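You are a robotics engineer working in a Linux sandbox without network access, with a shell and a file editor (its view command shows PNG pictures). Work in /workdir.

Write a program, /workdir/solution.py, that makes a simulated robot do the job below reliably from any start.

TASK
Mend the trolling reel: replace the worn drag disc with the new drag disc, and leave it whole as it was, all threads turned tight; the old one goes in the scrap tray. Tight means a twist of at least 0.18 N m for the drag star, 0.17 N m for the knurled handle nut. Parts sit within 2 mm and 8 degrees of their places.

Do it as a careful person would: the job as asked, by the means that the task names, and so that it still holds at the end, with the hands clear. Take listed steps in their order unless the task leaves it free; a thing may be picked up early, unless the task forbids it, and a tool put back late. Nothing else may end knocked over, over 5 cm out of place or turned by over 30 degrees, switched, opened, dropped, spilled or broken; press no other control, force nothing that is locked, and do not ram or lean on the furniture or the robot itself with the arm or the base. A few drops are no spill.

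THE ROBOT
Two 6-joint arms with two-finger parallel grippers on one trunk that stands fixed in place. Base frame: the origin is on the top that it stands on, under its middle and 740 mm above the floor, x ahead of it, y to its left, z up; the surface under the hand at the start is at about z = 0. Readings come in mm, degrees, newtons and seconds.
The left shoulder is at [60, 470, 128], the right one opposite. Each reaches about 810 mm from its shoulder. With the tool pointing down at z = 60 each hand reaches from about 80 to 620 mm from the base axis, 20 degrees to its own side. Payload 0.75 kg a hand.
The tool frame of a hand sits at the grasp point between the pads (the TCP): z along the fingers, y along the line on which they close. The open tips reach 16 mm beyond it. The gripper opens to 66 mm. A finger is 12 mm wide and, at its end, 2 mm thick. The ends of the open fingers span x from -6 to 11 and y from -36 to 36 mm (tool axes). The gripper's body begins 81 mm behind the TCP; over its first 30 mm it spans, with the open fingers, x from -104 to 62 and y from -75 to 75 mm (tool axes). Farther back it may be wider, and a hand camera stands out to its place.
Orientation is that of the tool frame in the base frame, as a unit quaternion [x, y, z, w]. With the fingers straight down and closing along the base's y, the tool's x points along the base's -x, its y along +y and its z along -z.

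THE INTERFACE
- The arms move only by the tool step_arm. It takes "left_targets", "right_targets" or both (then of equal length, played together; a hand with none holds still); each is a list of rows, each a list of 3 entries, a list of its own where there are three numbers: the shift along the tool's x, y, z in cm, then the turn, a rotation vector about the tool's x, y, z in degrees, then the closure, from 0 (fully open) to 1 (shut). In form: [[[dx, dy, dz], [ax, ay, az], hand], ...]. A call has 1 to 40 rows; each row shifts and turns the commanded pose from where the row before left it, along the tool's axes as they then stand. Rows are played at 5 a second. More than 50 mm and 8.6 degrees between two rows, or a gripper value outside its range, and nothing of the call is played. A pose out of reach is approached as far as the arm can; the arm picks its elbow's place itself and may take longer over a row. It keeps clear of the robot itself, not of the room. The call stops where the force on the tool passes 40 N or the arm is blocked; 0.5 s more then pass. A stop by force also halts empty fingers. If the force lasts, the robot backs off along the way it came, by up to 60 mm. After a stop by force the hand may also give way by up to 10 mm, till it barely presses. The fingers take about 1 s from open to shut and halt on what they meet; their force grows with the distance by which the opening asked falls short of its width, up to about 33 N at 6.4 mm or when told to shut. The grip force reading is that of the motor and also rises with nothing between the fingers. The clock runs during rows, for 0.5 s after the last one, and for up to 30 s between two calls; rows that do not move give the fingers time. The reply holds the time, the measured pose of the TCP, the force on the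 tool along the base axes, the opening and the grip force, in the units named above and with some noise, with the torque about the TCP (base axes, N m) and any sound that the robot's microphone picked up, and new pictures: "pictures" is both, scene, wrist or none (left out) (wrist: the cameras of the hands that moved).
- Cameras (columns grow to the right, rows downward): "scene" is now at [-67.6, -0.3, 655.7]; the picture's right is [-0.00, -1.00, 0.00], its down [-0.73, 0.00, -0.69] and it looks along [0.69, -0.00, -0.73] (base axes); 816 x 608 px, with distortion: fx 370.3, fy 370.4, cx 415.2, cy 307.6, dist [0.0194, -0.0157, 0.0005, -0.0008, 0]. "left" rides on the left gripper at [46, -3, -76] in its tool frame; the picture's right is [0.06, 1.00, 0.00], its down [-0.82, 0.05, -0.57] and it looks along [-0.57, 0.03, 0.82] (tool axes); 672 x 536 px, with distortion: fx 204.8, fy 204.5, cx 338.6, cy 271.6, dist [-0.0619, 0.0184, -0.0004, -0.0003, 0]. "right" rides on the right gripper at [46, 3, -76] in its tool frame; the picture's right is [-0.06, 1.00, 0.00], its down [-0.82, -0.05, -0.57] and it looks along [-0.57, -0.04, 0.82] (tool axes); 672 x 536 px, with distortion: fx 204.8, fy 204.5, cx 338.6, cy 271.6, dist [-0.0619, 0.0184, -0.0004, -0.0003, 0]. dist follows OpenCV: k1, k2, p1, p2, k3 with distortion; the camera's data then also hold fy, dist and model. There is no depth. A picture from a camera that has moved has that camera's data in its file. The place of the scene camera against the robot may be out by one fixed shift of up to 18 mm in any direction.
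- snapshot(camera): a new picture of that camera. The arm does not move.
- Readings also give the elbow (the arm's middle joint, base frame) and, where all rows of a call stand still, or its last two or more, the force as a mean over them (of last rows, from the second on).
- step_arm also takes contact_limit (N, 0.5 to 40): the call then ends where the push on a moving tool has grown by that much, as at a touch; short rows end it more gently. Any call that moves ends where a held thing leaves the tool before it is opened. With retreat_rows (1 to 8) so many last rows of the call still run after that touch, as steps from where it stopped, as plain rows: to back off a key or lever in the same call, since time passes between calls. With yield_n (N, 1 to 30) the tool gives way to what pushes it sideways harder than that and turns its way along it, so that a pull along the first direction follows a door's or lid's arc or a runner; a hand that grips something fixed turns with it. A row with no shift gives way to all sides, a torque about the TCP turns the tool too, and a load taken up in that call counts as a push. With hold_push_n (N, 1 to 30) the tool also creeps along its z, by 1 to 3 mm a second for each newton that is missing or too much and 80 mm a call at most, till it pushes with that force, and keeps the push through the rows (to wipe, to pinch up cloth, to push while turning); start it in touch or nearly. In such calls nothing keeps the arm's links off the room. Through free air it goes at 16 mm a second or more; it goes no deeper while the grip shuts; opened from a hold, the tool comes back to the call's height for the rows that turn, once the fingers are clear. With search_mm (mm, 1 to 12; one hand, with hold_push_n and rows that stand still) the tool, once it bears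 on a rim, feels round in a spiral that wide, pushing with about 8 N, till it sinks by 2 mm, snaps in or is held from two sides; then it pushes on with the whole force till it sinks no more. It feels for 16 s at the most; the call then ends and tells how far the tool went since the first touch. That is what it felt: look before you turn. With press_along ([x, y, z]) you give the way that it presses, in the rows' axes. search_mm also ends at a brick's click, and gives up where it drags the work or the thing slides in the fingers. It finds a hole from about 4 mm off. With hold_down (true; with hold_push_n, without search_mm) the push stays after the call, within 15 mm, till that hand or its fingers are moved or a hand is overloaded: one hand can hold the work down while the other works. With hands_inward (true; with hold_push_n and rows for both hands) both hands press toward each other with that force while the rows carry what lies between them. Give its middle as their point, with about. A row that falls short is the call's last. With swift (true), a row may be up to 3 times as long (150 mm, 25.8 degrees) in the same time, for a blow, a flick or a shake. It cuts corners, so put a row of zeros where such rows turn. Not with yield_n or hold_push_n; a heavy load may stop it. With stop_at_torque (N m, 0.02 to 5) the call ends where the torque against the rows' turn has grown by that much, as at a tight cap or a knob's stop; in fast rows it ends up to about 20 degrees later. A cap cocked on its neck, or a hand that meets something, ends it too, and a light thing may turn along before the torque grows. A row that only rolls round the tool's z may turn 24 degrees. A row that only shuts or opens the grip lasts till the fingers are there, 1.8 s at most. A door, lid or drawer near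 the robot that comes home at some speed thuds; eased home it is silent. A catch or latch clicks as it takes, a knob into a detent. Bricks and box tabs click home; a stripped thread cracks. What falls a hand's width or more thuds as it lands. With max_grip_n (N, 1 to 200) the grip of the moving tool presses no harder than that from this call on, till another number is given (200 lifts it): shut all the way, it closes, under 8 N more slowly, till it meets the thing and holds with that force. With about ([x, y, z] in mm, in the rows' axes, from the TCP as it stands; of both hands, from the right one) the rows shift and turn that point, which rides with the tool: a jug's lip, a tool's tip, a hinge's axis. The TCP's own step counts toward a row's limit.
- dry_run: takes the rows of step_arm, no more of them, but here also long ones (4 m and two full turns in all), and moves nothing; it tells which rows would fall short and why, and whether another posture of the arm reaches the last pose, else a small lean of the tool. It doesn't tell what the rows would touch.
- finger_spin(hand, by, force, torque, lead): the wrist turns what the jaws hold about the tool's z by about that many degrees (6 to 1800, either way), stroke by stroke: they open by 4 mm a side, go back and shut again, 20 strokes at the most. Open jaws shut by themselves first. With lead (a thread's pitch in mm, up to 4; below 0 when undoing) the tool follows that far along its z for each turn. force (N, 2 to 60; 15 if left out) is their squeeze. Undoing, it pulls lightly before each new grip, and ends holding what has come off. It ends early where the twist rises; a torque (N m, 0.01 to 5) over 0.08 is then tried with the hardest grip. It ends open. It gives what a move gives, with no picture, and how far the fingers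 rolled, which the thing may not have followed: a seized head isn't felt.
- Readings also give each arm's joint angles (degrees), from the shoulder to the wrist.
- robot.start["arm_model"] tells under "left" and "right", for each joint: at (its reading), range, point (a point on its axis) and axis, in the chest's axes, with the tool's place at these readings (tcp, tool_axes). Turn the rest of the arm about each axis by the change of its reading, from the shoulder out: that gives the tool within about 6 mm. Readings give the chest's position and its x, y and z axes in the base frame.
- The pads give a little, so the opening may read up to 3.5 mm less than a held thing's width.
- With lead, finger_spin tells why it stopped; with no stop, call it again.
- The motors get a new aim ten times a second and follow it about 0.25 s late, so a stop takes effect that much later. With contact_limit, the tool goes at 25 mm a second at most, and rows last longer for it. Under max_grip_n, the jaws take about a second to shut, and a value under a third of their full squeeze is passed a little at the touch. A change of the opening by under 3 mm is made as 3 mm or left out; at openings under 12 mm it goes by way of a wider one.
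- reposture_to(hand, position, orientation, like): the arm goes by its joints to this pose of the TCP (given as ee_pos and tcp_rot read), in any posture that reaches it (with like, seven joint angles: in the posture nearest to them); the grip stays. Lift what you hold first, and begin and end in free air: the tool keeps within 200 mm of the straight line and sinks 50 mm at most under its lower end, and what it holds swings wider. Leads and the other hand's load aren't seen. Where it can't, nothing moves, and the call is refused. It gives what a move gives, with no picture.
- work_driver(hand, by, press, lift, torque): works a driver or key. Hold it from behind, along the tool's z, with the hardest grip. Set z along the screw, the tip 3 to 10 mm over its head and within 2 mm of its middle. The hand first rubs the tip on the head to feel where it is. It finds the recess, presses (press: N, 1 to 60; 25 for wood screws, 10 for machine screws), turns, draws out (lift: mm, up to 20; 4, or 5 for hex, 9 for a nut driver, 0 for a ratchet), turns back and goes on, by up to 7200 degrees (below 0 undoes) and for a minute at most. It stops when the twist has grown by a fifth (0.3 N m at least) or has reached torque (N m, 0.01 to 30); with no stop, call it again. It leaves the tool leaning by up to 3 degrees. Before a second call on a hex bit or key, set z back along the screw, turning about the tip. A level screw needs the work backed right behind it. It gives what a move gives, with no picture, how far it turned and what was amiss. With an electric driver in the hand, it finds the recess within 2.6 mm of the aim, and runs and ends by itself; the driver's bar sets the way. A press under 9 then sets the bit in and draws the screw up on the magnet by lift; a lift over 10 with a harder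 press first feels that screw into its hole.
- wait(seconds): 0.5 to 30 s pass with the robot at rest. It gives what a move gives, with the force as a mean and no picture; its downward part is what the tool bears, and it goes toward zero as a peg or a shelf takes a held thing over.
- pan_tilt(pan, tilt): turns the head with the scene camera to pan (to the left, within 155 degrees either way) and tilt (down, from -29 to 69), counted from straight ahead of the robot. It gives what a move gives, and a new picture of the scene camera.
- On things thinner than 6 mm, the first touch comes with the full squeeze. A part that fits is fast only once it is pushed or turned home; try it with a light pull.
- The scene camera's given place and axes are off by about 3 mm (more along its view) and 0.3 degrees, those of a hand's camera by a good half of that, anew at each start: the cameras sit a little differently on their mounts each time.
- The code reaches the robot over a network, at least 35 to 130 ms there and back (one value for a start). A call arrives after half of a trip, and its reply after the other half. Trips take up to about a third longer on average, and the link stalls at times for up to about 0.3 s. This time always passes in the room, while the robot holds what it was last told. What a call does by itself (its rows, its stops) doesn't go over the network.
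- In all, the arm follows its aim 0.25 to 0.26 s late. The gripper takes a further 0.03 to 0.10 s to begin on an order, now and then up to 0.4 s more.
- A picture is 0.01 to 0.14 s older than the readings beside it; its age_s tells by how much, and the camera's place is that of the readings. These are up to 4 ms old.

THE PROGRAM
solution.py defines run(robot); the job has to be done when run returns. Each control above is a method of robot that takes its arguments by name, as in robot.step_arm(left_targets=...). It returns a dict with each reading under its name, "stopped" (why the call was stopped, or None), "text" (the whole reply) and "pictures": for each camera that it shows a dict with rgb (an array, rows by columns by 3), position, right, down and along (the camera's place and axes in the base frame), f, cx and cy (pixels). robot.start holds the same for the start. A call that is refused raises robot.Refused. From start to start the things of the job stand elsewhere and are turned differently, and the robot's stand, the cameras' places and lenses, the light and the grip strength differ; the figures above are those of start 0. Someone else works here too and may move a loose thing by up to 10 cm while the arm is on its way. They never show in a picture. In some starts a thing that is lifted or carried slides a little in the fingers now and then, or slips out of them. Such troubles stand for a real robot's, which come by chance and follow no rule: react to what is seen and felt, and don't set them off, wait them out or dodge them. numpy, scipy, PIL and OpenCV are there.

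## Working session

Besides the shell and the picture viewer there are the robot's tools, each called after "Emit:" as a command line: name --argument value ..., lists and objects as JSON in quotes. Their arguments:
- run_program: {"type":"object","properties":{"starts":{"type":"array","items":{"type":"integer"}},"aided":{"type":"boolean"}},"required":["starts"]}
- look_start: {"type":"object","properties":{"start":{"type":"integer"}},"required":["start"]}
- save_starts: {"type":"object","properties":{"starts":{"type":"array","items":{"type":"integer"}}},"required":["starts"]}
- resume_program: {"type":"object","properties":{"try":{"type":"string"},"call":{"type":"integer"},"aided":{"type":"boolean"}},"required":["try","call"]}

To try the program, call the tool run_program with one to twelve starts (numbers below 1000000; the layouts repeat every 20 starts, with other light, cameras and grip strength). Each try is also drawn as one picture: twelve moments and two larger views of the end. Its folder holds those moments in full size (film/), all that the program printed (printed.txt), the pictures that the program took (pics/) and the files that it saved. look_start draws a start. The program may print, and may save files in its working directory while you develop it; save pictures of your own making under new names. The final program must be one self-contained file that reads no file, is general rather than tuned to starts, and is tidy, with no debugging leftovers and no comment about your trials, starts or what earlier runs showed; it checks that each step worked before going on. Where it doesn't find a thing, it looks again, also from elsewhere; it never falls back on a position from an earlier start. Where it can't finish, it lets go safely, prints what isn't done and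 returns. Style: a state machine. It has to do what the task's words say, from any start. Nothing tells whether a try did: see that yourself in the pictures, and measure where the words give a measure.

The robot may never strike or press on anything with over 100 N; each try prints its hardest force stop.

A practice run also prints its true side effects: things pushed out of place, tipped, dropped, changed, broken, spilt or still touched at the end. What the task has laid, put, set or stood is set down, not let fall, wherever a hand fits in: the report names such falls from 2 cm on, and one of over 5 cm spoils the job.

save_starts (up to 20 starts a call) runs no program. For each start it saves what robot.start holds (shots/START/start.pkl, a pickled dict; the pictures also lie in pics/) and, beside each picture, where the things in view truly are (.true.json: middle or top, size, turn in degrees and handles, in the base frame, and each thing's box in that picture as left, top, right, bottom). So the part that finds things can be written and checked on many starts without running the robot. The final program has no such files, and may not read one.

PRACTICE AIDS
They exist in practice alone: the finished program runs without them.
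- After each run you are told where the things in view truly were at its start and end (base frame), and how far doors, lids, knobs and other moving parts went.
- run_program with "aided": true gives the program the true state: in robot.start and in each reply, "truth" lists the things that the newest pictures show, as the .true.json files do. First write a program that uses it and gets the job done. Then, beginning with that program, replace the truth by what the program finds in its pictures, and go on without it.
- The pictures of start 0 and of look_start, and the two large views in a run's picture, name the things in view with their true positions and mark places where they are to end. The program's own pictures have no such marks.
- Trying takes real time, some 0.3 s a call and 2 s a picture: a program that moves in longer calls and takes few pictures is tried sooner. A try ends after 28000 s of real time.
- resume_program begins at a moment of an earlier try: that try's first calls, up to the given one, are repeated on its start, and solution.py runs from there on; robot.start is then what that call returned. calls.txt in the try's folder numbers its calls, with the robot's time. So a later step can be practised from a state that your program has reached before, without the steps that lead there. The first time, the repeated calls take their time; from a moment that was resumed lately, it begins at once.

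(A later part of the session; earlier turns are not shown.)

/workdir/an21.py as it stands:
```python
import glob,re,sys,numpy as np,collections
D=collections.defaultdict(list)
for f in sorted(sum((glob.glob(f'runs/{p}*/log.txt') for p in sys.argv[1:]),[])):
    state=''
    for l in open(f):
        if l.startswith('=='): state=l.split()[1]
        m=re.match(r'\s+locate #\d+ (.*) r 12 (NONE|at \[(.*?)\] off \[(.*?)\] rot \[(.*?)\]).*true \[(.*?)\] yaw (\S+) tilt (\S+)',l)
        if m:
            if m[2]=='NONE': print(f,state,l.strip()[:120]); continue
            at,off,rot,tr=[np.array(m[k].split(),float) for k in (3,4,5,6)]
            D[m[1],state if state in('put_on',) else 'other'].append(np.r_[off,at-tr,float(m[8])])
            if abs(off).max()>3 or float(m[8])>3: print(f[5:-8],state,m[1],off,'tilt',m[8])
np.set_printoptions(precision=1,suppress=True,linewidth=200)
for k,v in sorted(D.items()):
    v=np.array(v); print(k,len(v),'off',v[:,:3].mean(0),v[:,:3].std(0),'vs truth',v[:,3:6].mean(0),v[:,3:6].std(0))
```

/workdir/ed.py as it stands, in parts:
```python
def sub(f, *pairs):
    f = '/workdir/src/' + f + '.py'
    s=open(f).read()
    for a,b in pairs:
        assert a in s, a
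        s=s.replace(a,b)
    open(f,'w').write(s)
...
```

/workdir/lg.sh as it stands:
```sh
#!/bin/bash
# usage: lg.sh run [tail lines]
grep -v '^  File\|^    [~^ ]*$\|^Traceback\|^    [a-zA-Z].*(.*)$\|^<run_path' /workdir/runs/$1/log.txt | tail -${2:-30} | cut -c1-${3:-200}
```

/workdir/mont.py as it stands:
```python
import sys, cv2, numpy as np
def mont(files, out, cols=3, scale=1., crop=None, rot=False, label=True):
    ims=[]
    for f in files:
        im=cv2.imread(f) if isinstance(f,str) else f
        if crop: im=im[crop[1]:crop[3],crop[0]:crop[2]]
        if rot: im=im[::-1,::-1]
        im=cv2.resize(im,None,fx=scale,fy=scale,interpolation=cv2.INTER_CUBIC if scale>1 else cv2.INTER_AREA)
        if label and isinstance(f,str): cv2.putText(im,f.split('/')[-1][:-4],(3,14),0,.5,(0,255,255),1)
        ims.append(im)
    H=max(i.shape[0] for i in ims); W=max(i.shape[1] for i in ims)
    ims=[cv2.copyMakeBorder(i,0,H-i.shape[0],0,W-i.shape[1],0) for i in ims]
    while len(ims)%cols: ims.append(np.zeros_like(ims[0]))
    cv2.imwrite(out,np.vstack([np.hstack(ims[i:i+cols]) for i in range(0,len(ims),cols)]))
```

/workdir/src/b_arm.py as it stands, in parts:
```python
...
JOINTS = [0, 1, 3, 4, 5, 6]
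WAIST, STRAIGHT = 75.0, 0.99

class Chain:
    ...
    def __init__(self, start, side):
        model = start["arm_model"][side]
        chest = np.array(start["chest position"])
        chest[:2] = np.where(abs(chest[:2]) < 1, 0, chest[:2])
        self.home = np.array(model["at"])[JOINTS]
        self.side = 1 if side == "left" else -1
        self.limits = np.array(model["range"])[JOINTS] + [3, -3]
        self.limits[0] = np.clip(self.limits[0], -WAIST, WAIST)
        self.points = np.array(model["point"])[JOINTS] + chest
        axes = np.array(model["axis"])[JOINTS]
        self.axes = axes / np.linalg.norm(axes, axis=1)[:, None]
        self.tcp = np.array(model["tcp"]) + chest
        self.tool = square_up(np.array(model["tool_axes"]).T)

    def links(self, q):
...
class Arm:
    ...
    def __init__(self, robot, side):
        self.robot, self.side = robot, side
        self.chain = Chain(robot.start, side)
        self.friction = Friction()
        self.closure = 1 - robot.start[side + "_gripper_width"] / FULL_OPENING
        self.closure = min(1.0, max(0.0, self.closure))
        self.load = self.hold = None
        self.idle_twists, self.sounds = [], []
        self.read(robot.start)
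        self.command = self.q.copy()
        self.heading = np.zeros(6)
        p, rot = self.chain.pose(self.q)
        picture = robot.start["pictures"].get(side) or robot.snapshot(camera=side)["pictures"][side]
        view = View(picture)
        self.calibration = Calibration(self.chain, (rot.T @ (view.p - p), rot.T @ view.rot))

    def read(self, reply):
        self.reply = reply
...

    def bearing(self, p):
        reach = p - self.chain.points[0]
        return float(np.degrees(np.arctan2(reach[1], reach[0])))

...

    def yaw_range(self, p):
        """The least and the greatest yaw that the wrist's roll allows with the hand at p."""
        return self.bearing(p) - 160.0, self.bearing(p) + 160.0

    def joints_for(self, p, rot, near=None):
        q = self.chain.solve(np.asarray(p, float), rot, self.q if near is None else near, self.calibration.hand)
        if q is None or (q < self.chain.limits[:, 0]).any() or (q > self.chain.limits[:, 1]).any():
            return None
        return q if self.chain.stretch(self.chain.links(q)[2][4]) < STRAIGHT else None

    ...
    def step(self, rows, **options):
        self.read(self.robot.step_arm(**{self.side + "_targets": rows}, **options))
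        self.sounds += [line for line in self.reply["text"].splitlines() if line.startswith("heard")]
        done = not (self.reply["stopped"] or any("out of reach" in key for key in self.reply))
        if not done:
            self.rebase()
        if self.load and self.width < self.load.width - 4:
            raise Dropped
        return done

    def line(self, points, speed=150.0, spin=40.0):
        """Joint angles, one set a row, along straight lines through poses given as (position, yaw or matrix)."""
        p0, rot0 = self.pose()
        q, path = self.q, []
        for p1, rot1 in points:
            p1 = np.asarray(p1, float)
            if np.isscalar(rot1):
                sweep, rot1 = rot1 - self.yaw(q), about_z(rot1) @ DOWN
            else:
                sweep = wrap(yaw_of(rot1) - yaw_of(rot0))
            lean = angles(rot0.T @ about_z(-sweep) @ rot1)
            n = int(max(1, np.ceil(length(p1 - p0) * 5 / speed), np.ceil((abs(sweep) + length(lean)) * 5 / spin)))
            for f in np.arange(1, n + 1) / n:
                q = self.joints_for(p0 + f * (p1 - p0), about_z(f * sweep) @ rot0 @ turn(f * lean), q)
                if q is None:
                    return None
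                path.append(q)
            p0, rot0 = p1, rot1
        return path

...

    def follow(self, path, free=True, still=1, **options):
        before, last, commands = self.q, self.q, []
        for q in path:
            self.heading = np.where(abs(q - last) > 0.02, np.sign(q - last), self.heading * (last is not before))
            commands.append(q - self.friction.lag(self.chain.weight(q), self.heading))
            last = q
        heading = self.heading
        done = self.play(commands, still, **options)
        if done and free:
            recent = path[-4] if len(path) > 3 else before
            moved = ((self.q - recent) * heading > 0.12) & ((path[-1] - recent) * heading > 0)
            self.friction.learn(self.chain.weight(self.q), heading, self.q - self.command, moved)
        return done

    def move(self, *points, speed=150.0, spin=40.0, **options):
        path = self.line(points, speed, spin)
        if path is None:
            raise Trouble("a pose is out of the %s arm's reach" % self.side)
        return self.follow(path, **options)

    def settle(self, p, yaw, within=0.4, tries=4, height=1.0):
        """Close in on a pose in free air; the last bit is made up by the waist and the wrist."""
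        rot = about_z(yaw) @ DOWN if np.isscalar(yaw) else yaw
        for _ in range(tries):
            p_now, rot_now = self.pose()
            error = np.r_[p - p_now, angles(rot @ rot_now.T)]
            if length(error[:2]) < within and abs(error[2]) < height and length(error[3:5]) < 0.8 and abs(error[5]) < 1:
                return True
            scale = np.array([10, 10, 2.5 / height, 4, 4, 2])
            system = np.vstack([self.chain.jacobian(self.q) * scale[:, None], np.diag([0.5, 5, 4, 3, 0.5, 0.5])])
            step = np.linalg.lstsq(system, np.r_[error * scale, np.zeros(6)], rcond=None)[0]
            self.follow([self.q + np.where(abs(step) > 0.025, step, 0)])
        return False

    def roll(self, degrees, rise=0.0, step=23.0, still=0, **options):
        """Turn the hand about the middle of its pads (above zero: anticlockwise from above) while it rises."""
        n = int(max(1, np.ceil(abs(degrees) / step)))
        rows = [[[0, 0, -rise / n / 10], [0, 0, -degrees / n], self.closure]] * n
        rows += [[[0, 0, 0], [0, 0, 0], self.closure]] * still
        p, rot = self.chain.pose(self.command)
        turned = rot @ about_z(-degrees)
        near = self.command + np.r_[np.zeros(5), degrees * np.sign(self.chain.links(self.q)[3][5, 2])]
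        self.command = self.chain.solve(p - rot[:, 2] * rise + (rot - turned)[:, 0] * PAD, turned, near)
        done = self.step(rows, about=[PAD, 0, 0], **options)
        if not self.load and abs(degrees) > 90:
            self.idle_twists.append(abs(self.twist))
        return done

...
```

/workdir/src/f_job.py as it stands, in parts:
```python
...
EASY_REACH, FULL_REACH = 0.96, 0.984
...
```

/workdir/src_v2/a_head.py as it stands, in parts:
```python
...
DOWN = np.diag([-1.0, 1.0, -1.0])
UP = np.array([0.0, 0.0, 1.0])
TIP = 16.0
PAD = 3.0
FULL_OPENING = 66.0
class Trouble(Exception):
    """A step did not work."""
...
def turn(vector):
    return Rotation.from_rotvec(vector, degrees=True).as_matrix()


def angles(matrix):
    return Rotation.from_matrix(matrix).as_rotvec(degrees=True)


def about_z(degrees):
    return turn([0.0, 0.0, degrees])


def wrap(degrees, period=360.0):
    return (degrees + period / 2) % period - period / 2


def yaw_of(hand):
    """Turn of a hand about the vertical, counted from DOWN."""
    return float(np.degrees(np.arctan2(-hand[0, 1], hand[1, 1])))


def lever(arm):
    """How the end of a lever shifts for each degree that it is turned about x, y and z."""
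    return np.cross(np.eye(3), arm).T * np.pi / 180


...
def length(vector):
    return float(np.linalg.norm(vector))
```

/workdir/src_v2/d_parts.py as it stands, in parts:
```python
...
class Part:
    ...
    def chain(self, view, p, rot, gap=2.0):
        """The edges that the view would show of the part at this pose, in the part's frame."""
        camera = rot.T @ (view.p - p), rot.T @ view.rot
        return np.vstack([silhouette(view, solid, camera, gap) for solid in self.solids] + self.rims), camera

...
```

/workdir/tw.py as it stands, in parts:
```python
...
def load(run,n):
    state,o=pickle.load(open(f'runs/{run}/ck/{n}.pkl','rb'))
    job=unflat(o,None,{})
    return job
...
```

```bash
cd /workdir && sed -n 300,570p src/f_job.py; cat src/z_debug.py
```

```text
            p, rot = p + sweep / 360 * UP, about_z(sweep) @ rot
            if self.comes_away():
                return p, rot
            self.let_go()
        raise Trouble("the %s does not come off its thread" % part.name)

    def comes_away(self):
        """Pull lightly on the held part; if it stays, the hand is put back."""
        arm = self.arm
        p, yaw = arm.pose()[0], arm.yaw()
        arm.move((p + 6 * UP, yaw), free=False, still=2)
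        if arm.pose()[0][2] - p[2] > 2.2:
            return True
        arm.move((p, yaw), free=False)
        return False

    def route(self):
        """Where the part in the hand goes next."""
        arm, part, fitted = self.arm, self.part, self.bench.fitted
        if part is WORN:
            return "scrap" if self.scrapper() is arm else "hand_over"
        if self.scrapped and fitted + [part] == ([NEW] + ABOVE_THE_DISC)[:len(fitted) + 1]:
            return "put_on" if arm is self.main else "hand_over"
        return "park"

    def scrapper(self):
        tray = self.bench.lying[TRAY][0] + 40 * UP
        return self.main if self.main.stretch(tray) < max(EASY_REACH, self.helper.stretch(tray)) else self.helper

    def park(self):
        reel = self.bench.reel
        side = np.sign(self.main.chain.points[0, 1])
        spots = [np.array([x, reel.foot[1] + side * y, 0.0]) for x in range(200, 351, 10) for y in range(130, 381, 10)]
        distance = 150 + 25 * max(0, len(self.bench.fitted) - 1)
        spots.sort(key=lambda p: abs(length(p - reel.foot) - distance) + abs(p[0] - 260) / 2)
        return self.set_aside(spots, [self.arm])

    def hand_over(self):
        spots = [np.array([x, y, 0.0]) for x in range(150, 401, 10) for y in range(-130, 131, 10)]
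        spots.sort(key=lambda p: max(arm.stretch(p + 30 * UP) for arm in self.arms) + 0.002 * max(0, 220 - p[0]))
        return self.set_aside(spots, self.arms)

    def set_aside(self, spots, arms):
        """Set the part down on the first of the spots that is bare and where the arms have room to take it."""
        arm, part, bench = self.arm, self.part, self.bench
        rot = about_z(heading(arm.held()[1]))
        for margin in (24.0, 8.0):
            taken = []
            for spot in spots:
                if any(length(spot - other) < 30 for other in taken):
                    continue
                outline = np.vstack([part.body(spot, rot)[::3] * [1, 1, 0], spot])
                if bench.clearance(outline) < margin:
                    continue
                yaws = [self.stance(other, part, spot, rot, preferred=arm.yaw() * (other is arm)) for other in arms]
                if None in yaws:
                    continue
                yaw = yaws[arms.index(arm)]
                if bench.room(hand_shape(part.opening), grip_point(part, spot, yaw), yaw) < margin / 2:
                    continue
                self.travel(arm.within_reach(self.hand_for(spot + 55 * UP, yaw), 0.98), yaw)
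                view = self.look()
                self.inspect_load(view)
                view.hide(part.body(*arm.held()))
                patch = np.vstack([spot + (outline - spot) * (k + 10 / part.reach) for k in np.linspace(0, 1, 8)])
                if view.is_bare(patch)[0]:
                    self.set_down(spot, yaw)
                    return "decide"
                taken.append(spot)
        raise Trouble("there is no free place for the %s" % part.name)

    def set_down(self, spot, yaw):
        arm, part = self.arm, self.part
        arm.move((self.hand_for(spot + 8 * UP, yaw), yaw), speed=100)
        self.bear_down(self.hand_for(spot, yaw), yaw)
        self.ease(yaw)
        p, rot = arm.held()
        self.let_go()
        self.bench.lying[part] = np.r_[p[:2], spot[2]], about_z(heading(rot))
        self.hand_yaws[part] = yaw
        arm.move((arm.within_reach(arm.pose()[0] + (part.height + 20) * UP, FULL_REACH), yaw), speed=100)
        found = part.locate(self.look(), self.bench.lying[part][0], 15, heading(rot))
        if found is None:
            raise Trouble("the %s does not lie where it was set down" % part.name)
        self.bench.lying[part] = np.r_[found[0][:2], spot[2]], about_z(heading(found[1]))

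    def scrap(self):
        arm, bench = self.arm, self.bench
        for _ in range(4):
            middle = bench.lying[TRAY][0]
            self.travel(arm.within_reach(middle + [25, 0, 125], 0.975), 0.0)
            view = self.look()
            self.inspect_load(view)
            view.hide(WORN.body(*arm.held()))
            found = TRAY.locate(view, middle, 130)
            if found is None:
                raise Trouble("the scrap tray is not to be seen")
            bench.lying[TRAY] = found[0] * [1, 1, 0], about_z(heading(found[1]))
            if length(found[0] - middle) < 25:
                break
        if self.scrapper() is not arm:
            return "hand_over"
        spot = bench.lying[TRAY][0] + TRAY_FLOOR * UP
        self.travel(arm.within_reach(self.hand_for(spot + 35 * UP, 0.0), FULL_REACH), 0.0)
        self.set_down(spot, 0.0)
        self.scrapped = True
        return "decide"

    def fetch(self):
        part, bench = self.part, self.bench
        for _ in range(5):
            p, rot = bench.lying[part]
            first = self.scrapper() if part is WORN else self.main
            second = self.helper if first is self.main else self.main
            choices = [(first, 0.975), (second, 0.975), (first, FULL_REACH), (second, FULL_REACH)]
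            choices = [(arm, self.stance(arm, part, p, rot, limit, self.hand_yaws.get(part, 0.0))) for arm, limit in choices]
            arm, yaw = next((choice for choice in choices if choice[1] is not None), (None, None))
            if arm is None:
                raise Trouble("no hand gets at the %s" % part.name)
            self.use(arm)
            arm.set_opening(part.opening)
            if self.approach(yaw):
                del bench.lying[part]
                arm.move((arm.within_reach(arm.pose()[0] + 35 * UP, FULL_REACH), arm.yaw()), speed=70, free=False)
                self.inspect_load(self.look())
                return "route"
        raise Trouble("the %s cannot be picked up" % part.name)

    def approach(self, yaw):
        """Come down on the lying part, looking on the way, and grip it; False if it was not as expected."""
        arm, part, bench = self.arm, self.part, self.bench
        for height, tolerance in ((65.0, 20.0), (part.height - part.tips + 6, 4.0)):
            p, rot = bench.lying[part]
            goal = arm.within_reach(grip_point(part, p, yaw) + height * UP, FULL_REACH)
            if height == 65.0:
                self.travel(goal, yaw)
            else:
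                arm.move((goal, yaw), speed=100)
            view = self.look()
            found = part.locate(view, p, 20, heading(rot))
            if found is None:
                self.cheat()
                return False
            veer = wrap(heading(found[1]) - heading(rot), part.period) if part.period else 0.0
            bench.lying[part] = np.r_[found[0][:2], p[2]], about_z(heading(rot) + veer)
            if part is NEW and p[2] > 10:
                bench.lying[STAND] = found[0] * [1, 1, 0], np.eye(3)
            if length((found[0] - p)[:2]) > tolerance or abs(veer) > 10:
                return False
            yaw += veer
        p, rot = bench.lying[part]
        goal = grip_point(part, p, yaw)
        arm.move((goal + 4 * UP, yaw), speed=40)
        arm.settle(goal + 4 * UP, yaw, 0.5, 3, 1.5)
        if p[2] < 2 and not self.feel_height(goal + (part.flange - part.tips) * UP, yaw):
            return False
        arm.move((goal, yaw), speed=20, free=False)
        return self.close_on(part, p, rot)

    def put_on(self):
        arm, part, reel = self.arm, self.part, self.bench.reel
        low, high = arm.yaw_range(reel.foot)
        arm.sounds.clear()
        yaw = high if part.turns else 0.0
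        if part is CRANK:
            yaw = wrap(reel.yaw + part.yaw, 180) + wrap(arm.yaw() - heading(arm.held()[1]), 180)
        self.travel(self.hand_for(reel.axis(SHAFT_TOP + 20), yaw), yaw)
        self.inspect_load(self.look())
        goal = self.hand_for(reel.axis(SHAFT_TOP + 4), yaw)
        arm.move((goal, yaw), speed=50)
        arm.settle(goal, yaw)
        above = self.bear_down(self.hand_for(reel.axis(part.seat + part.turns), yaw), yaw)
        if above > 2.5:
            arm.play([], still=2, hold_push_n=8, search_mm=4)
            arm.rebase()
            above = arm.held()[0][2] - part.seat - part.turns
        if above > 2.5:
            raise Trouble("the %s does not go down the shaft" % part.name)
        if part.turns:
            return "screw"
        self.ease(yaw)
        self.let_go()
        self.bench.fitted.append(part)
        return "press_home" if part is COVER else "withdraw"

    def withdraw(self):
        arm = self.arm
        arm.move((arm.pose()[0] + 20 * UP, arm.yaw()), speed=60)
        self.look()
        arm.move((arm.pose()[0] * [1, 1, 0] + CRUISE * UP, arm.yaw()), speed=100)
        return "decide"

    def press_home(self):
        """Push the cover onto its catch with both fingertips."""
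        arm, yaw = self.arm, self.arm.yaw()
        top = grip_point(COVER, self.bench.reel.axis(COVER.seat + COVER.height - COVER.tips), yaw)
        arm.move((top + 6 * UP, yaw), speed=60)
        arm.set_opening(34)
        arm.settle(top + 5 * UP, yaw)
        for depth in range(3, 22, 2):
            if any("snap" in sound for sound in arm.sounds) or arm.force[2] > 33:
                break
            arm.move((top - depth * UP, yaw), speed=20, free=False, still=2)
        arm.move((top + 3 * UP, yaw), speed=40, free=False)
        if not any("snap" in sound for sound in arm.sounds):
            raise Trouble("the gear cover does not snap home")
        return "withdraw"

    def screw(self):
        arm, part, reel = self.arm, self.part, self.bench.reel
        low, high = arm.yaw_range(reel.foot)
        rot, turned = about_z(heading(arm.held()[1])), 0.0
        for stroke in range(int(part.turns * 2) + 6):
            before = arm.yaw()
            brisk = max(0.0, min(before - low, 360 * (part.turns - 0.5) - turned))
            free = brisk < 10 or arm.roll(-brisk, -brisk / 360, stop_at_torque=0.12)
            if free and arm.yaw() - low > 10:
                free = arm.roll(low - arm.yaw(), (low - arm.yaw()) / 360, 8.0, stop_at_torque=0.12)
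            tight = not free and self.tighten(low - 10)
            turned += before - arm.yaw()
            rot = about_z(arm.yaw() - before) @ rot
            if stroke == 0 and self.comes_away():
                raise Trouble("the %s does not take its thread" % part.name)
            self.let_go()
            if tight:
                self.bench.fitted.append(part)
                return "withdraw"
            rot = self.grip_anew(reel.axis(part.seat + max(0.0, part.turns - turned / 360)), rot, 1)
        raise Trouble("the %s does not get tight" % part.name)

    def tighten(self, last_yaw):
        """Turn on in small steps until the twist, less the wrist's own friction, is well above what is asked."""
        arm, twists = self.arm, []
        while arm.yaw() > last_yaw and len(twists) < 25:
            arm.roll(-2.5, still=2)
            twists.append(-arm.twist - np.mean(arm.idle_twists))
            if len(twists) > 1 and min(twists[-2:]) > 1.6 * self.part.tight:
                return True
        return False

    def cheat(self):
        arm, part = self.arm, self.part
        self.travel(arm.within_reach(arm.pose()[0] * [1, 1, 0] + 220 * UP), 0.0)
        self.look()
        self.robot.snapshot(camera="scene")
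        t = TRUTH[NAMES.get(part.name, part.name)]
        log("  CHEAT", t, "reel", self.bench.reel.foot - np.r_[SHIFT, 0])
        if t["tilt"] > 8 or t["foot_top_z"][0] > 20:
            raise Trouble("bad landing")
        self.bench.lying[part] = np.r_[t["centre"][:2] + SHIFT, t["foot_top_z"][0]], about_z(t["yaw"] + 90 * (part is STAR))

    def search(self):
        self.arm.load = None
        self.arm.set_opening(self.part.opening)
        self.cheat()
        return "decide"

    def finish(self):
        self.rest()


def run(robot):
    Job(robot).run()


# ================= debug hooks
import pickle, time, traceback, os
np.set_printoptions(precision=1, suppress=True, linewidth=220)
LOG = open('log.txt', 'w'); SHOTS = []; TRUTH = {}; CFG = dict(resume=None, state=None, stop=None)
NAMES = {'handle nut': 'knurled handle nut', 'crank': 'crank handle', 'spring stack': 'drag spring stack', 'worn disc': 'worn drag disc', 'new disc': 'new drag disc', 'stand': 'white stand'}
PARTS = {p.name: p for p in list(globals().values()) if isinstance(p, Part)}
def log(*a): print(*a, file=LOG, flush=True)
class Proxy:
    def __init__(s, robot): s.r = robot; s.n = 0; s.start = robot.start; s.Refused = robot.Refused; s.t = 0
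    def __getattr__(s, k):
        f = getattr(s.r, k)
        def g(*a, **kw):
            s.n += 1
            r = f(*a, **kw); s.t = r.get('time', s.t)
            odd = [l for l in r['text'].split('\n') if not l.startswith(('right_', 'left_', 'chest', 'head', 'time', 'left joints', 'right joints')) and k != 'snapshot' and 'changed by as much' not in l]
            if odd: log('    TEXT', s.n, odd)
            if 'pictures' in r and r['pictures']:
                for t in r.get('truth') or []:
                    if 'centre' in t:
                        o = TRUTH.get(t['name']); TRUTH[t['name']] = t
                        if o and np.abs(np.subtract(o['centre'], t['centre'])).max() > 3 and not (JOB.part and NAMES.get(JOB.part.name, JOB.part.name) == t['name']): log('    MOVED', t['name'], o['centre'], t['centre'])
            return r
        return g
def truth(part):
    t = TRUTH.get(NAMES.get(part.name, part.name))
    return '' if t is None else 'true [%g %g %g] yaw %g tilt %g' % (*(np.array(t['centre'][:2]) + SHIFT), t['foot_top_z'][0], t['yaw'], t['tilt'])
SHIFT = np.zeros(2)
def st(a):
    p, R = a.pose()
    return 'p %s lean %s yaw %.1f w %.1f f %s tw %.2f%s' % (p, R[:2, 2] * 57.3, a.yaw(), a.width, a.force, a.twist, ' STOP' if a.reply['stopped'] else '')
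def hook(cls, name, after):
    f = getattr(cls, name)
    def g(self, *a, **k):
        r = f(self, *a, **k); after(self, r, *a, **k); return r
    setattr(cls, name, g)
def shot(job, v, *a, **k):
    a = job.arm
    SHOTS.append(dict(tag='%d %s %s' % (job.robot.n, STATE, job.part.name.split()[0] if job.part else ''), rgb=v.rgb, position=v.p, right=v.rot[:, 0], down=v.rot[:, 1], along=v.rot[:, 2], f=v.matrix[0, 0], fy=v.matrix[1, 1], cx=v.matrix[0, 2], cy=v.matrix[1, 2], dist=v.dist, hand=a.pose(), width=a.width, q=a.q, mount=a.calibration.mounted(), truth=dict(TRUTH), side=a.side, reel=(job.bench.reel.foot, job.bench.reel.yaw), load=a.load and a.load.name, hold=a.hold, part=job.part and job.part.name))
hook(Job, 'look', shot)
def fitlog(reel, r, view, p, rough=False):
    if r is not None:
        dR = r[1] @ view.rot.T; e = r[0] + dR @ (p - view.p) - p
        log('    reel #%d at' % len(SHOTS), p - reel.foot, 'innov', e, angles(dR), 'sd %.1f' % np.sqrt(np.trace(r[2][:3, :3])))
hook(Reel, 'fit', fitlog)
SCORES = []
hook(Part, 'candidates', lambda s, r, *a, **k: SCORES.__setitem__(slice(None), ['%.2f' % c[0] for c in r[:4]] + ['|']))
hook(Part, 'fit', lambda s, r, *a, **k: SCORES.append('%.2f' % r[2]))
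hook(Part, 'locate', lambda s, r, view, middle, radius, *a, **k: log('    locate #%d' % (len(SHOTS) - 1), s.name, 'r', radius, *(('at', r[0], 'off', r[0] - middle, 'rot', angles(r[1])) if r else ('NONE',)), *SCORES, truth(s)))
hook(Job, 'inspect_load', lambda s, r, *a: log('    hold', s.arm.hold[0], angles(DOWN @ s.arm.hold[1])))
hook(Job, 'close_on', lambda s, r, part, p, rot: log('  close', r, WIDTH, 'err', s.arm.pose()[0] - grip_point(part, p, s.arm.yaw()), st(s.arm)))
hook(Job, 'bear_down', lambda s, r, p, *a, **k: log('  bear above %.1f' % r, 'err', s.arm.pose()[0] - p, st(s.arm)))
hook(Arm, 'set_opening', lambda s, r, w, **k: w == 0 and WIDTH.__setitem__(0, s.width)); WIDTH = [0]
hook(Job, 'comes_away', lambda s, r: log('  pull', r, st(s.arm)))
hook(Arm, 'roll', lambda s, r, deg, *a, **k: s.load and log('  roll %.0f' % deg, st(s), 'idle %.2f' % np.mean(s.idle_twists or [0])))
def flat(o, seen):
    if isinstance(o, Proxy): return ('__robot',)
    if isinstance(o, Part): return ('__part', o.name)
    if type(o).__module__ == Arm.__module__ and not isinstance(o, type):
        if id(o) in seen: return ('__ref', id(o))
        seen.add(id(o)); return ('__obj', type(o).__name__, id(o), {k: flat(v, seen) for k, v in o.__dict__.items() if k != 'reply'})
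    if isinstance(o, dict): return ('__dict', type(o).__name__, [(flat(k, seen), flat(v, seen)) for k, v in o.items()])
    if isinstance(o, (list, tuple)): return ('__seq', type(o).__name__, [flat(v, seen) for v in o])
    return o
def unflat(o, robot, made):
    if not isinstance(o, tuple): return o
    u = lambda v: unflat(v, robot, made)
    if o[0] == '__robot': return robot
    if o[0] == '__part': return PARTS[o[1]]
    if o[0] == '__ref': return made[o[1]]
    if o[0] == '__obj':
        x = made[o[2]] = globals()[o[1]].__new__(globals()[o[1]]); x.__dict__.update({k: u(v) for k, v in o[3].items()}); return x
    if o[0] == '__dict':
        import collections
        return (collections.Counter if o[1] == 'Counter' else dict)({u(k): u(v) for k, v in o[2]})
    return dict(list=list, tuple=tuple)[o[1]](u(v) for v in o[2])
STATE = ''; JOB = None
class Halt(BaseException): pass
def state_hook(name):
    f = getattr(Job, name)
    def g(self):
        global STATE
        STATE = name
        if name not in ('decide', 'route'):
            log('== %s %s [%s] call %d t %.0f' % (name, self.part.name if self.part else '', self.arm.side if self.arm else '', self.robot.n, self.robot.t))
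            os.makedirs('ck', exist_ok=True); pickle.dump((name, flat(self, set())), open('ck/%d.pkl' % self.robot.n, 'wb'))
            if self.bench and 'knurled handle nut' in START: SHIFT[:] = self.bench.reel.foot[:2] - START['knurled handle nut']['centre'][:2]
            if CFG['stop'] and CFG['stop'](self, name): raise Halt
        try: return f(self)
        except (Trouble, Dropped) as e:
            log('  RAISED', repr(e), st(self.arm) if self.arm else ''); raise
    setattr(Job, name, g)
def run(robot):
    global JOB, START
    for n in list(vars(Job)):
        if n in 'survey decide take_off route park hand_over scrap fetch put_on screw withdraw press_home finish search give_up regrip inspect'.split(): state_hook(n)
    robot = Proxy(robot)
    START = {t['name']: t for t in robot.start.get('truth') or [] if 'centre' in t}; TRUTH.update(START)
    try:
        if CFG['resume']:
            path, n = CFG['resume']; state, o = pickle.load(open('/workdir/runs/%s/ck/%d.pkl' % (path, n), 'rb')); robot.n = n
            START = {t['name']: t for t in pickle.load(open('/workdir/shots/%d/start.pkl' % (int(path.split('start')[1]) % 20), 'rb')).get('truth') or [] if 'centre' in t}
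            JOB = unflat(o, robot, {})
            for a in JOB.arms: a.read(robot.start)
            JOB.run(CFG['state'] or state)
        else:
            JOB = Job(robot); JOB.run()
    except Halt: pass
    except Exception: log(traceback.format_exc()); print(traceback.format_exc()[-90:])
    finally:
        log('END call', robot.n, 't', robot.t); pickle.dump(SHOTS, open('shots.pkl', 'wb'))
```

```bash
cd /workdir && ls runs | tail -30 | tr '\n' ' '; ls runs/028* | head -30; cat sh.py tw.py ed.py; cat v_layouts.txt | head -30
```

```text
021_start3 022_start5 023_start0 023_start1 023_start2 023_start3 023_start4 023_start5 024_start4 025_start3 026_start2 026_start3 026_start4 026_start5 026_start6 026_start7 026_start8 026_start9 027_start0 028_start1 028_start10 028_start11 028_start12 028_start13 028_start14 028_start19 028_start2 028_start7 028_start9 029_start0 runs/028_start1:
calls.txt
ck
film
film.png
log.txt
pics
printed.txt
shots.pkl
solution.py

runs/028_start10:
calls.txt
ck
film
film.png
log.txt
pics
printed.txt
shots.pkl
solution.py

runs/028_start11:
calls.txt
ck
film
film.png
log.txt
pics
printed.txt
import sys, glob, pickle, cv2, numpy as np
from mont import mont
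def last(k=0, start=None):
    d = sorted(glob.glob('runs/*' + ('' if start is None else f'_start{start}')))
    return d[-1 - k]
def shots(run): return pickle.load(open(run + '/shots.pkl', 'rb'))
def show(run, tags, box=(260, 140, 420, 290), s=3, cols=4, out='v/a.png'):
    ims = []
    for i, d in enumerate(shots(run)):
        if tags is None or i in tags or d['tag'] in tags:
            im = cv2.resize(d['rgb'][box[1]:box[3], box[0]:box[2], ::-1], None, fx=s, fy=s, interpolation=cv2.INTER_CUBIC if s > 1 else cv2.INTER_AREA)
            cv2.putText(im, f"{i} {d['tag']}", (3, 14), 0, .5, (0, 255, 255), 1); ims.append(im)
    mont(ims, out, min(cols, len(ims)))
import importlib.util, os
def lib():
    ns = {}
    exec(''.join(open(f'/workdir/src/{n}.py').read() for n in ('a_head', 'b_arm', 'c_vision', 'd_parts', 'e_bench', 'f_job')), ns)
    return ns
def overlay(L, d, curves, box, s=6, pose=None, gamma=1.):
    v = L['View'](d)
    im = cv2.resize(d['rgb'][box[1]:box[3], box[0]:box[2], ::-1], None, fx=s, fy=s, interpolation=cv2.INTER_CUBIC)
    if gamma != 1: im = (255 * (im / 255.) ** gamma).astype(np.uint8)
    for c in curves:
        px = (v.project(c, pose) - box[:2] + .5) * s - .5
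        for x, y in px: cv2.circle(im, (int(round(x)), int(round(y))), 1, (0, 255, 0), -1)
    return im
def rect(v, c, z, half, res=.2, gamma=.7, grid=5):
    hx, hy = half
    xs = np.arange(-hx, hx, res); ys = np.arange(-hy, hy, res)
    P = np.stack([*np.meshgrid(c[0] + xs, c[1] - ys), np.full((len(ys), len(xs)), z)], -1)
    im = cv2.remap(v.rgb[:, :, ::-1].copy(), *v.project(P).astype(np.float32).transpose(2, 0, 1), cv2.INTER_CUBIC)
    im = (255 * (im / 255.) ** gamma).astype(np.uint8)
    if grid:
        for gx in range(-int(hx // grid) * grid, int(hx) + 1, grid):
            for gy in range(-int(hy // grid) * grid, int(hy) + 1, grid):
                cv2.circle(im, (int((gx + hx) / res), int((gy + hy) / res)), 2 if gx == 0 or gy == 0 else 1, (0, 255, 0), -1)
    return im
# offline test of the way planner from a checkpoint
import pickle, sys, time, numpy as np
src=''.join(open(f'/workdir/src/{n}.py').read() for n in ('a_head','b_arm','c_vision','d_parts','e_bench','f_job','z_debug')).replace("open('log.txt', 'w')","sys.stdout")
exec(src)
def load(run,n):
    state,o=pickle.load(open(f'runs/{run}/ck/{n}.pkl','rb'))
    job=unflat(o,None,{})
    return job
if __name__=='__main__':
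    job=load('026_start3',166)
    job.bench.leaflet=None
    for a in job.arms:
        c=Chain(pickle.load(open('shots/3/start.pkl','rb')),a.side); a.chain.side=c.side; a.chain.limits=c.limits
    t=time.time(); path=job.way(np.array([260,460,72.]),110); print(time.time()-t)
    for q in path: print(job.arm.calibration.hand(q)[0], job.arm.yaw(q))
    t=time.time(); path=job.way(np.array([300,-60,72.]),0); print(time.time()-t)
    for q in path: print(job.arm.calibration.hand(q)[0], job.arm.yaw(q))
def sub(f, *pairs):
    f = '/workdir/src/' + f + '.py'
    s=open(f).read()
    for a,b in pairs:
        assert a in s, a
        s=s.replace(a,b)
    open(f,'w').write(s)
def between(f, start, end, new):
    f = '/workdir/src/' + f + '.py'
    s=open(f).read()
    i=s.index(start); j=s.index(end, i + 1) if end else len(s)
    open(f,'w').write(s[:i]+new+s[j:])
== 0 [299.6, 292.8, 323.9] [300.5, -469.7, 324.1] [-0.2, 46.6] [-6.760e+01 -3.000e-01  6.557e+02]
    crank handle [300.0, 200.0, 160.0] [120.0, 19.0, 30.0] -90.0 [145.0, 175.0]
    drag spring stack [300.0, 200.0, 118.0] [24.0, 23.0, 8.0] -90.0 [114.0, 122.0]
    drag star [300.0, 200.0, 138.0] [57.0, 50.0, 9.0] -90.0 [134.0, 143.0]
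    gear cover [300.0, 200.0, 99.0] [54.0, 53.0, 22.0] -90.0 [88.0, 110.0]
    knurled handle nut [300.0, 200.0, 160.0] [25.0, 25.0, 16.0] -90.0 [152.0, 168.0]
    leaflet [613.0, 183.0, 133.0] [420.0, 193.0, 265.0] -98.0 [0.0, 265.0]
    new drag disc [262.0, 64.0, 19.0] [38.0, 36.0, 6.0] -88.0 [16.0, 22.0]
    scrap tray [372.0, -72.0, 4.0] [98.0, 98.0] -106.0 None
    white stand [262.0, 64.0, 8.0] [48.0, 48.0, 16.0] -88.0 [0.0, 16.0]
== 1 [261.0, 125.7, 323.3] [308.6, -172.7, 323.5] [-24.8, 50.4] [-80.  -36.9 649.8]
    crank handle [250.0, 50.0, 160.0] [120.0, 19.0, 30.0] -90.0 [145.0, 175.0]
    drag spring stack [250.0, 50.0, 118.0] [24.0, 23.0, 8.0] -90.0 [114.0, 122.0]
    drag star [250.0, 50.0, 138.0] [57.0, 50.0, 9.0] -90.0 [134.0, 143.0]
    gear cover [250.0, 50.0, 99.0] [54.0, 53.0, 22.0] -90.0 [88.0, 110.0]
    knurled handle nut [250.0, 50.0, 160.0] [25.0, 25.0, 16.0] -90.0 [152.0, 168.0]
    leaflet [593.0, 63.0, 133.0] [420.0, 193.0, 265.0] -107.0 [0.0, 265.0]
    new drag disc [205.0, -83.0, 19.0] [38.0, 36.0, 6.0] -85.0 [16.0, 22.0]
    scrap tray [196.0, -238.0, 11.0] [110.0, 110.0, 22.0] -97.0 [0.0, 22.0]
    white stand [205.0, -83.0, 8.0] [48.0, 48.0, 16.0] -85.0 [0.0, 16.0]
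== 2 [322.3, 326.2, 324.3] [300.3, -470.1, 324.4] [3.2, 55.9] [-78.9   4.6 641.6]
    crank handle [200.0, 100.0, 160.0] [120.0, 19.0, 30.0] -90.0 [145.0, 175.0]
    drag spring stack [200.0, 100.0, 118.0] [24.0, 23.0, 8.0] -90.0 [114.0, 122.0]
    drag star [200.0, 100.0, 138.0] [57.0, 50.0, 9.0] -90.0 [134.0, 143.0]
    gear cover [200.0, 100.0, 99.0] [54.0, 53.0, 22.0] -90.0 [88.0, 110.0]
    knurled handle nut [200.0, 100.0, 160.0] [25.0, 25.0, 16.0] -90.0 [152.0, 168.0]
    leaflet [568.0, 118.0, 133.0] [420.0, 193.0, 265.0] -106.0 [0.0, 265.0]
    new drag disc [161.0, -95.0, 19.0] [38.0, 36.0, 6.0] -74.0 [16.0, 22.0]
    reel grease tub [620.0, -420.0, 23.0] [60.0, 58.0, 45.0] -90.0 [0.0, 45.0]
    scrap tray [328.0, -52.0, 4.0] [98.0, 98.0] -64.0 None
```

View /workdir/start0/pics/000_scene.png

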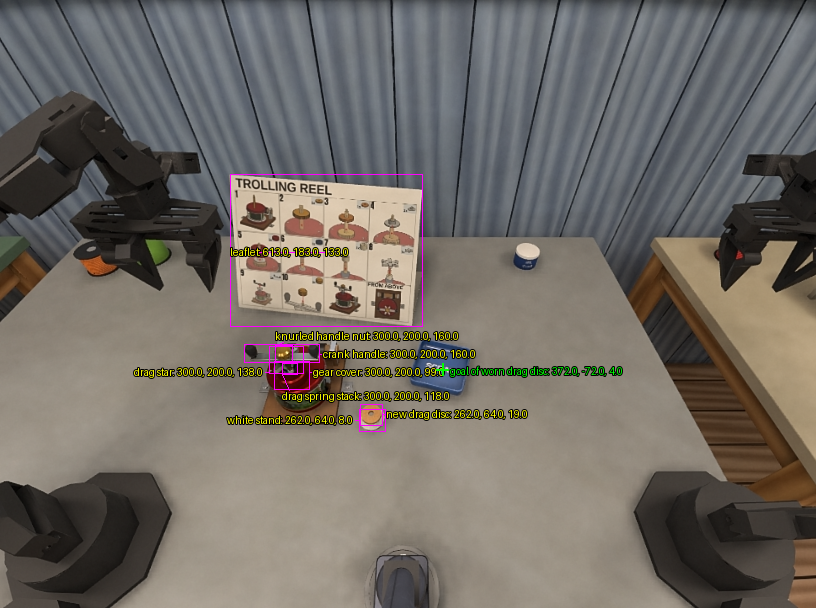

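```bash
cd /workdir && cp -r src src_v3 && python -c "
import pickle,numpy as np
np.set_printoptions(precision=1,suppress=True)
s=pickle.load(open('shots/0/start.pkl','rb'))
m=s['arm_model']['left']
for k in m: print(k,np.array(m[k]).tolist())
"; python an21.py 026 028 2>&1 | tail -24; grep -h 'bear above' runs/028_start1[0-2]/log.txt | head -0; ./lg.sh 028_start10 400 170 | grep -A22 '== fetch spacer'
```

```text
at [36.49, -8.26, 0.0, 80.75, -0.01, 108.63, 36.38]
range [[-175.0, 175.0], [-104.0, 70.0], [0.0, 0.0], [2.0, 178.0], [-175.0, 175.0], [-105.0, 126.0], [-175.0, 175.0]]
point [[60.0, 470.0, -48.0], [60.0, 470.0, 0.0], [60.0, 470.0, 0.0], [72.7, 460.6, 305.5], [226.1, 347.2, 365.7], [302.7, 290.5, 395.8], [301.1, 291.7, 291.0]]
axis [[0.0, 0.0, -1.0], [0.5947, 0.804, 0.0], [0.0, 0.0, 0.0], [0.5947, 0.804, 0.0], [-0.7667, 0.5671, -0.3009], [0.5946, 0.804, 0.0002], [0.0155, -0.0118, 0.9998]]
slides [False, False, False, False, False, False, False]
tcp [299.7, 292.8, 196.0]
tool_axes [[-0.9999, 0.001, 0.0147], [0.0012, 0.9999, 0.0118], [-0.0147, 0.0118, -0.9998]]
runs/026_start6/log.txt put_on locate #88 crank r 12 NONE 0.51 | 0.27 true [298.4 161 176] yaw -90 tilt 1
026_start9 fetch worn disc [-5.1 -0.1  0.2] tilt 0
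028_start10 park spacer sleeve [ 2.   0.2 -3.1] tilt 0
028_start10 put_on handle nut [ 0.4 -1.5  3.3] tilt 1
028_start11 put_on handle nut [ 0.  -1.5  3.3] tilt 1
028_start2 fetch handle nut [-0.3  1.3 -3.2] tilt 0
028_start2 put_on handle nut [ 0.2 -1.2  3.4] tilt 1
('crank', 'other') 26 off [ 0.1 -0.  -0.3] [0.3 0.5 0.8] vs truth [0.9 1.9 1.7] [1.5 0.7 1.2]
('crank', 'put_on') 8 off [-0.2 -0.  -0.1] [0.4 0.5 0.8] vs truth [0.5 0.2 0.5] [0.4 0.2 0.5]
('drag star', 'other') 27 off [-0.2 -0.3 -0.2] [0.5 0.5 0.9] vs truth [1.  2.3 1.6] [1.5 0.8 1.2]
('drag star', 'put_on') 11 off [ 0.1 -0.6  0.3] [0.3 0.6 0.8] vs truth [ 0.7 -0.6  0.9] [0.4 0.6 1. ]
('gear cover', 'other') 28 off [ 1.   0.2 -1.3] [0.5 0.4 0.7] vs truth [ 1.4  1.6 -0.2] [1.2 1.  1.2]
('gear cover', 'put_on') 12 off [-0.4 -0.1  0.4] [0.1 0.1 0.3] vs truth [ 0.4  0.1 -0.3] [0.2 0.4 0.6]
('handle nut', 'other') 26 off [0.1 0.4 0.1] [0.5 0.4 1.2] vs truth [0.9 2.5 1.5] [1.4 1.3 1.7]
('handle nut', 'put_on') 9 off [-0.2 -0.4  0.7] [0.6 0.8 2.1] vs truth [0.4 0.3 0.2] [0.7 0.4 0.9]
('new disc', 'other') 21 off [-0.1 -0.   0.3] [0.4 0.1 0.7] vs truth [ 1.1 -1.1  0.4] [1.1 1.  0.7]
('new disc', 'put_on') 12 off [-0.7  0.   1.3] [0.2 0.1 0.3] vs truth [-0.1 -0.2  1.6] [0.4 0.3 0.4]
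('pressure plate', 'other') 28 off [0.2 0.  0.6] [0.7 0.2 0.8] vs truth [0.5 2.  1.8] [1.7 1.  1.2]
('pressure plate', 'put_on') 12 off [-0.7 -0.2  1.1] [0.5 0.1 0.7] vs truth [-0.   0.   1.5] [0.5 0.4 0.8]
('spacer sleeve', 'other') 28 off [ 1.   0.1 -2. ] [0.9 0.2 0.7] vs truth [ 2.1  1.4 -1.1] [1.1 0.6 0.8]
('spacer sleeve', 'put_on') 12 off [-0.6 -0.   0.7] [0.3 0.1 0.8] vs truth [ 0.9  0.  -0.7] [0.4 0.4 0.7]
('spring stack', 'other') 28 off [ 0.7  0.1 -0.7] [0.6 0.5 0.6] vs truth [ 1.2  1.  -0.1] [1.2 0.9 0.9]
('spring stack', 'put_on') 12 off [-1.2 -0.1  1.6] [0.4 0.1 0.5] vs truth [ 0.  -0.   1.2] [0.3 0.2 0.5]
('worn disc', 'other') 43 off [ 0.4 -0.1 -0.7] [1.1 0.4 0.8] vs truth [ 1.9 -1.4 -0.2] [1.3 1.  1.4]
== fetch spacer sleeve [left] call 472 t 679
    TEXT 473 ['stops so far: 1, the hardest at 40 N']
    TEXT 474 ['stops so far: 1, the hardest at 40 N']
    locate #72 spacer sleeve r 20 at [260.8 330.7  -1.3] off [-0.7  0.  -1.3] rot [-0.   0.1 -0. ] 0.89 | 0.85 true [258.4 329 0] yaw -89 tilt 0
    TEXT 476 ['stops so far: 1, the hardest at 40 N']
    locate #73 spacer sleeve r 20 NONE | true [201.4 330 0] yaw -89 tilt 0
    TEXT 478 ['stops so far: 1, the hardest at 40 N']
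    reel #74 at [-15.3 179.4 218. ] innov [-1.4  2.   3.8] [ 0.1 -0.2  0. ] sd 1.4
  CHEAT {'name': 'spacer sleeve', 'centre': [220.0, 328.0, 6.0], 'size': [18.0, 17.0, 12.0], 'yaw': -89.0, 'tilt': 0, 'foot_top_z': [0.0, 12.0]} reel [300. 150.   0.]
    TEXT 481 ['stops so far: 1, the hardest at 40 N']
    TEXT 482 ['stops so far: 1, the hardest at 40 N']
    locate #75 spacer sleeve r 20 at [202.5 332.   -1.5] off [ 1.1  2.  -1.5] rot [ 0.  0. -0.] 0.87 | 0.81 true [201.4 330 0] yaw -89 tilt 0
    TEXT 484 ['stops so far: 1, the hardest at 40 N']
    locate #76 spacer sleeve r 20 at [202.6 331.8  -1.6] off [ 0.1 -0.2 -1.6] rot [ 0.1  0.2 -0. ] 0.84 | 0.82 true [201.4 330 0] yaw -89 tilt 0
    TEXT 486 ['stops so far: 1, the hardest at 40 N']
    TEXT 487 ['stops so far: 1, the hardest at 40 N']
    TEXT 488 ['stops so far: 1, the hardest at 40 N']
    TEXT 489 ['stops so far: 1, the hardest at 40 N']
    TEXT 490 ['stops so far: 1, the hardest at 40 N']
  bear above -0.0 err [ 0.7 -0.5 -0. ] p [206.3 331.3  16. ] lean [0.1 0. ] yaw 0.5 w 34.0 f [-3.4  2.5 18.6] tw 0.01
    TEXT 491 ['stops so far: 1, the hardest at 40 N']
    TEXT 492 ['stops so far: 1, the hardest at 40 N']
  close True [16.6] err [ 0.8 -0.7  3. ] p [206.4 331.2  20. ] lean [ 0.6 -0.5] yaw 0.5 w 16.6 f [ 2.8 -3.9 -0.8] tw -0.07
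```

```bash
cd /workdir && cat > e3.py <<'EOF'
from ed import *
between('a_head', 'def yaw_of(hand):', 'def lever(', '''def attitude(turns):
    """A hand's attitude: its yaw, then its lean about the level x and y. A number alone is a yaw without lean."""
    return np.r_[turns, 0.0, 0.0][:3]


def hand_axes(turns):
    yaw, *lean = attitude(turns)
    return about_z(yaw) @ turn([*lean, 0.0]) @ DOWN


def tips_at(point, turns):
    """Where the TCP has to be for the middle between the fingertips to be at the point."""
    return point - hand_axes(turns) @ [PAD, 0.0, TIP]


def heading(rot):
    return float(np.degrees(np.arctan2(rot[1, 0], rot[0, 0])))


def tilt(rot):
    return float(np.degrees(np.arccos(np.clip(rot[2, 2], -1, 1))))


''')
sub('a_head', ('UP = np.array([0.0, 0.0, 1.0])\n', 'UP = np.array([0.0, 0.0, 1.0])\nFLAT = np.array([1.0, 1.0, 0.0])\n'))
sub('b_arm',
 ('''        self.load = self.hold = None
''', '''        self.load = self.hold = None
        self.grip = 0.0
'''),
 ('''(rot.T @ (view.p - p), rot.T @ view.rot))
''', '''(rot.T @ (view.p - p), rot.T @ view.rot))
        self.aim = attitude(self.yaw())
'''),
 ('self.width < self.load.width - 4', 'self.width < self.grip - 4'),
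 ('''        done = self.step(rows, about=[PAD, 0, 0], **options)
''', '''        done = self.step(rows, about=[PAD, 0, 0], **options)
        self.aim = attitude(self.yaw())
'''))
between('b_arm', '    def bearing(self, p):', '    def yaw_range(', '''    def position(self):
        return self.pose()[0]

    def attitude(self):
        """The hand's attitude. Its yaw is not wrapped: it follows the wrist's roll through its whole range."""
        _, _, points, axes = self.chain.links(self.q)
        rough = self.bearing(points[4]) + self.q[5] * np.sign(axes[5, 2])
        rot = self.pose()[1] @ DOWN
        _, _, z, w = Rotation.from_matrix(rot).as_quat()
        yaw = rough + wrap(np.degrees(2 * np.arctan2(z, w)) - rough)
        return np.r_[yaw, angles(about_z(-yaw) @ rot)[:2]]

    def yaw(self):
        return float(self.attitude()[0])

    def bearing(self, p):
        reach = p - self.chain.points[0]
        return float(np.degrees(np.arctan2(reach[1], reach[0])))

    def radius(self, p):
        return length((p - self.chain.points[0]) * FLAT)

    def stretch(self, p, turns=0.0):
        """How straight the arm is with the TCP at p; above 1 where the waist does not get there."""
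        foot, x = self.chain.points[0], self.calibration.terms
        wrist = p - hand_axes(turns)[:, 2] * length(self.chain.tcp - self.chain.points[4])
        wrist = foot + (wrist - foot - x[3:6]) @ turn(x[:3])
        return self.chain.stretch(wrist) + (abs(self.bearing(wrist) * self.chain.axes[0, 2] - x[6]) > WAIST - 0.7)

    def within_reach(self, p, turns=0.0, stretch=FULL_REACH):
        """The point itself, or one near it at its height that the hand gets to."""
        p = np.array(p, float)
        for _ in range(60):
            excess = self.stretch(p, turns) - stretch
            if excess <= 0:
                break
            toward = (self.chain.points[0] - p) * FLAT
            if abs(self.bearing(p)) > WAIST - 6 or excess > 0.4:
                toward = np.array([1.0, np.sign(toward[1]), 0.0])
            p += 4 * toward / length(toward)
        return p

''')
sub('b_arm', ('WAIST, STRAIGHT = 75.0, 0.99', 'WAIST = 75.0\nEASY_REACH, FULL_REACH, STRAIGHT = 0.96, 0.984, 0.99'),
  ('''        self.side = 1 if side == "left" else -1\n''', ''))
between('b_arm', '    def line(self, points', '    def follow(', '''    def line(self, poses, speed=150.0):
        """Joint angles, one set a row, along straight lines through poses given as position and attitude."""
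        last, q, path = np.r_[self.position(), self.attitude()], self.q, []
        for pose in poses:
            n = int(max(1, np.ceil(length((pose - last)[:3]) * 5 / speed), np.ceil(length((pose - last)[3:]) / 8.4)))
            for between in np.linspace(last, pose, n + 1)[1:]:
                q = self.joints_for(between[:3], hand_axes(between[3:]), q)
                if q is None:
                    return None
                path.append(q)
            last = pose
        return path

''')
between('b_arm', '    def move(self, *points', '        for _ in range(tries):', '''    def move(self, p, turns=None, speed=60.0, **options):
        """Go straight to p; the attitude stays the one last aimed at, unless another is given."""
        self.aim = self.aim if turns is None else attitude(turns)
        path = self.line([np.r_[p, self.aim]], speed)
        if path is None:
            raise Trouble("a pose is out of the %s arm's reach" % self.side)
        return self.follow(path, **options)

    def lift(self, rise, **options):
        return self.move(self.within_reach(self.position() + rise * UP, self.aim), **options)

    def settle(self, p, within=0.4, tries=4, height=1.0):
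        """Close in on a pose in free air; the last bit is made up by the waist and the wrist."""
        rot = hand_axes(self.aim)
''')
EOF
python e3.py; grep -n "Reel.find\|def find" src/*.py | head -3; ls runs/0*/shots.pkl | wc -l; du -sh runs; df -h . | tail -1
```

```text
src/c_vision.py:251:    def find(cls, view):
src/e_bench.py:23:def find_leaflet(view):
src/f_job.py:201:        reel = Reel.find(views[0])
50
3.4G	runs
/dev/vda        252G  5.0G   77G   7% /
```

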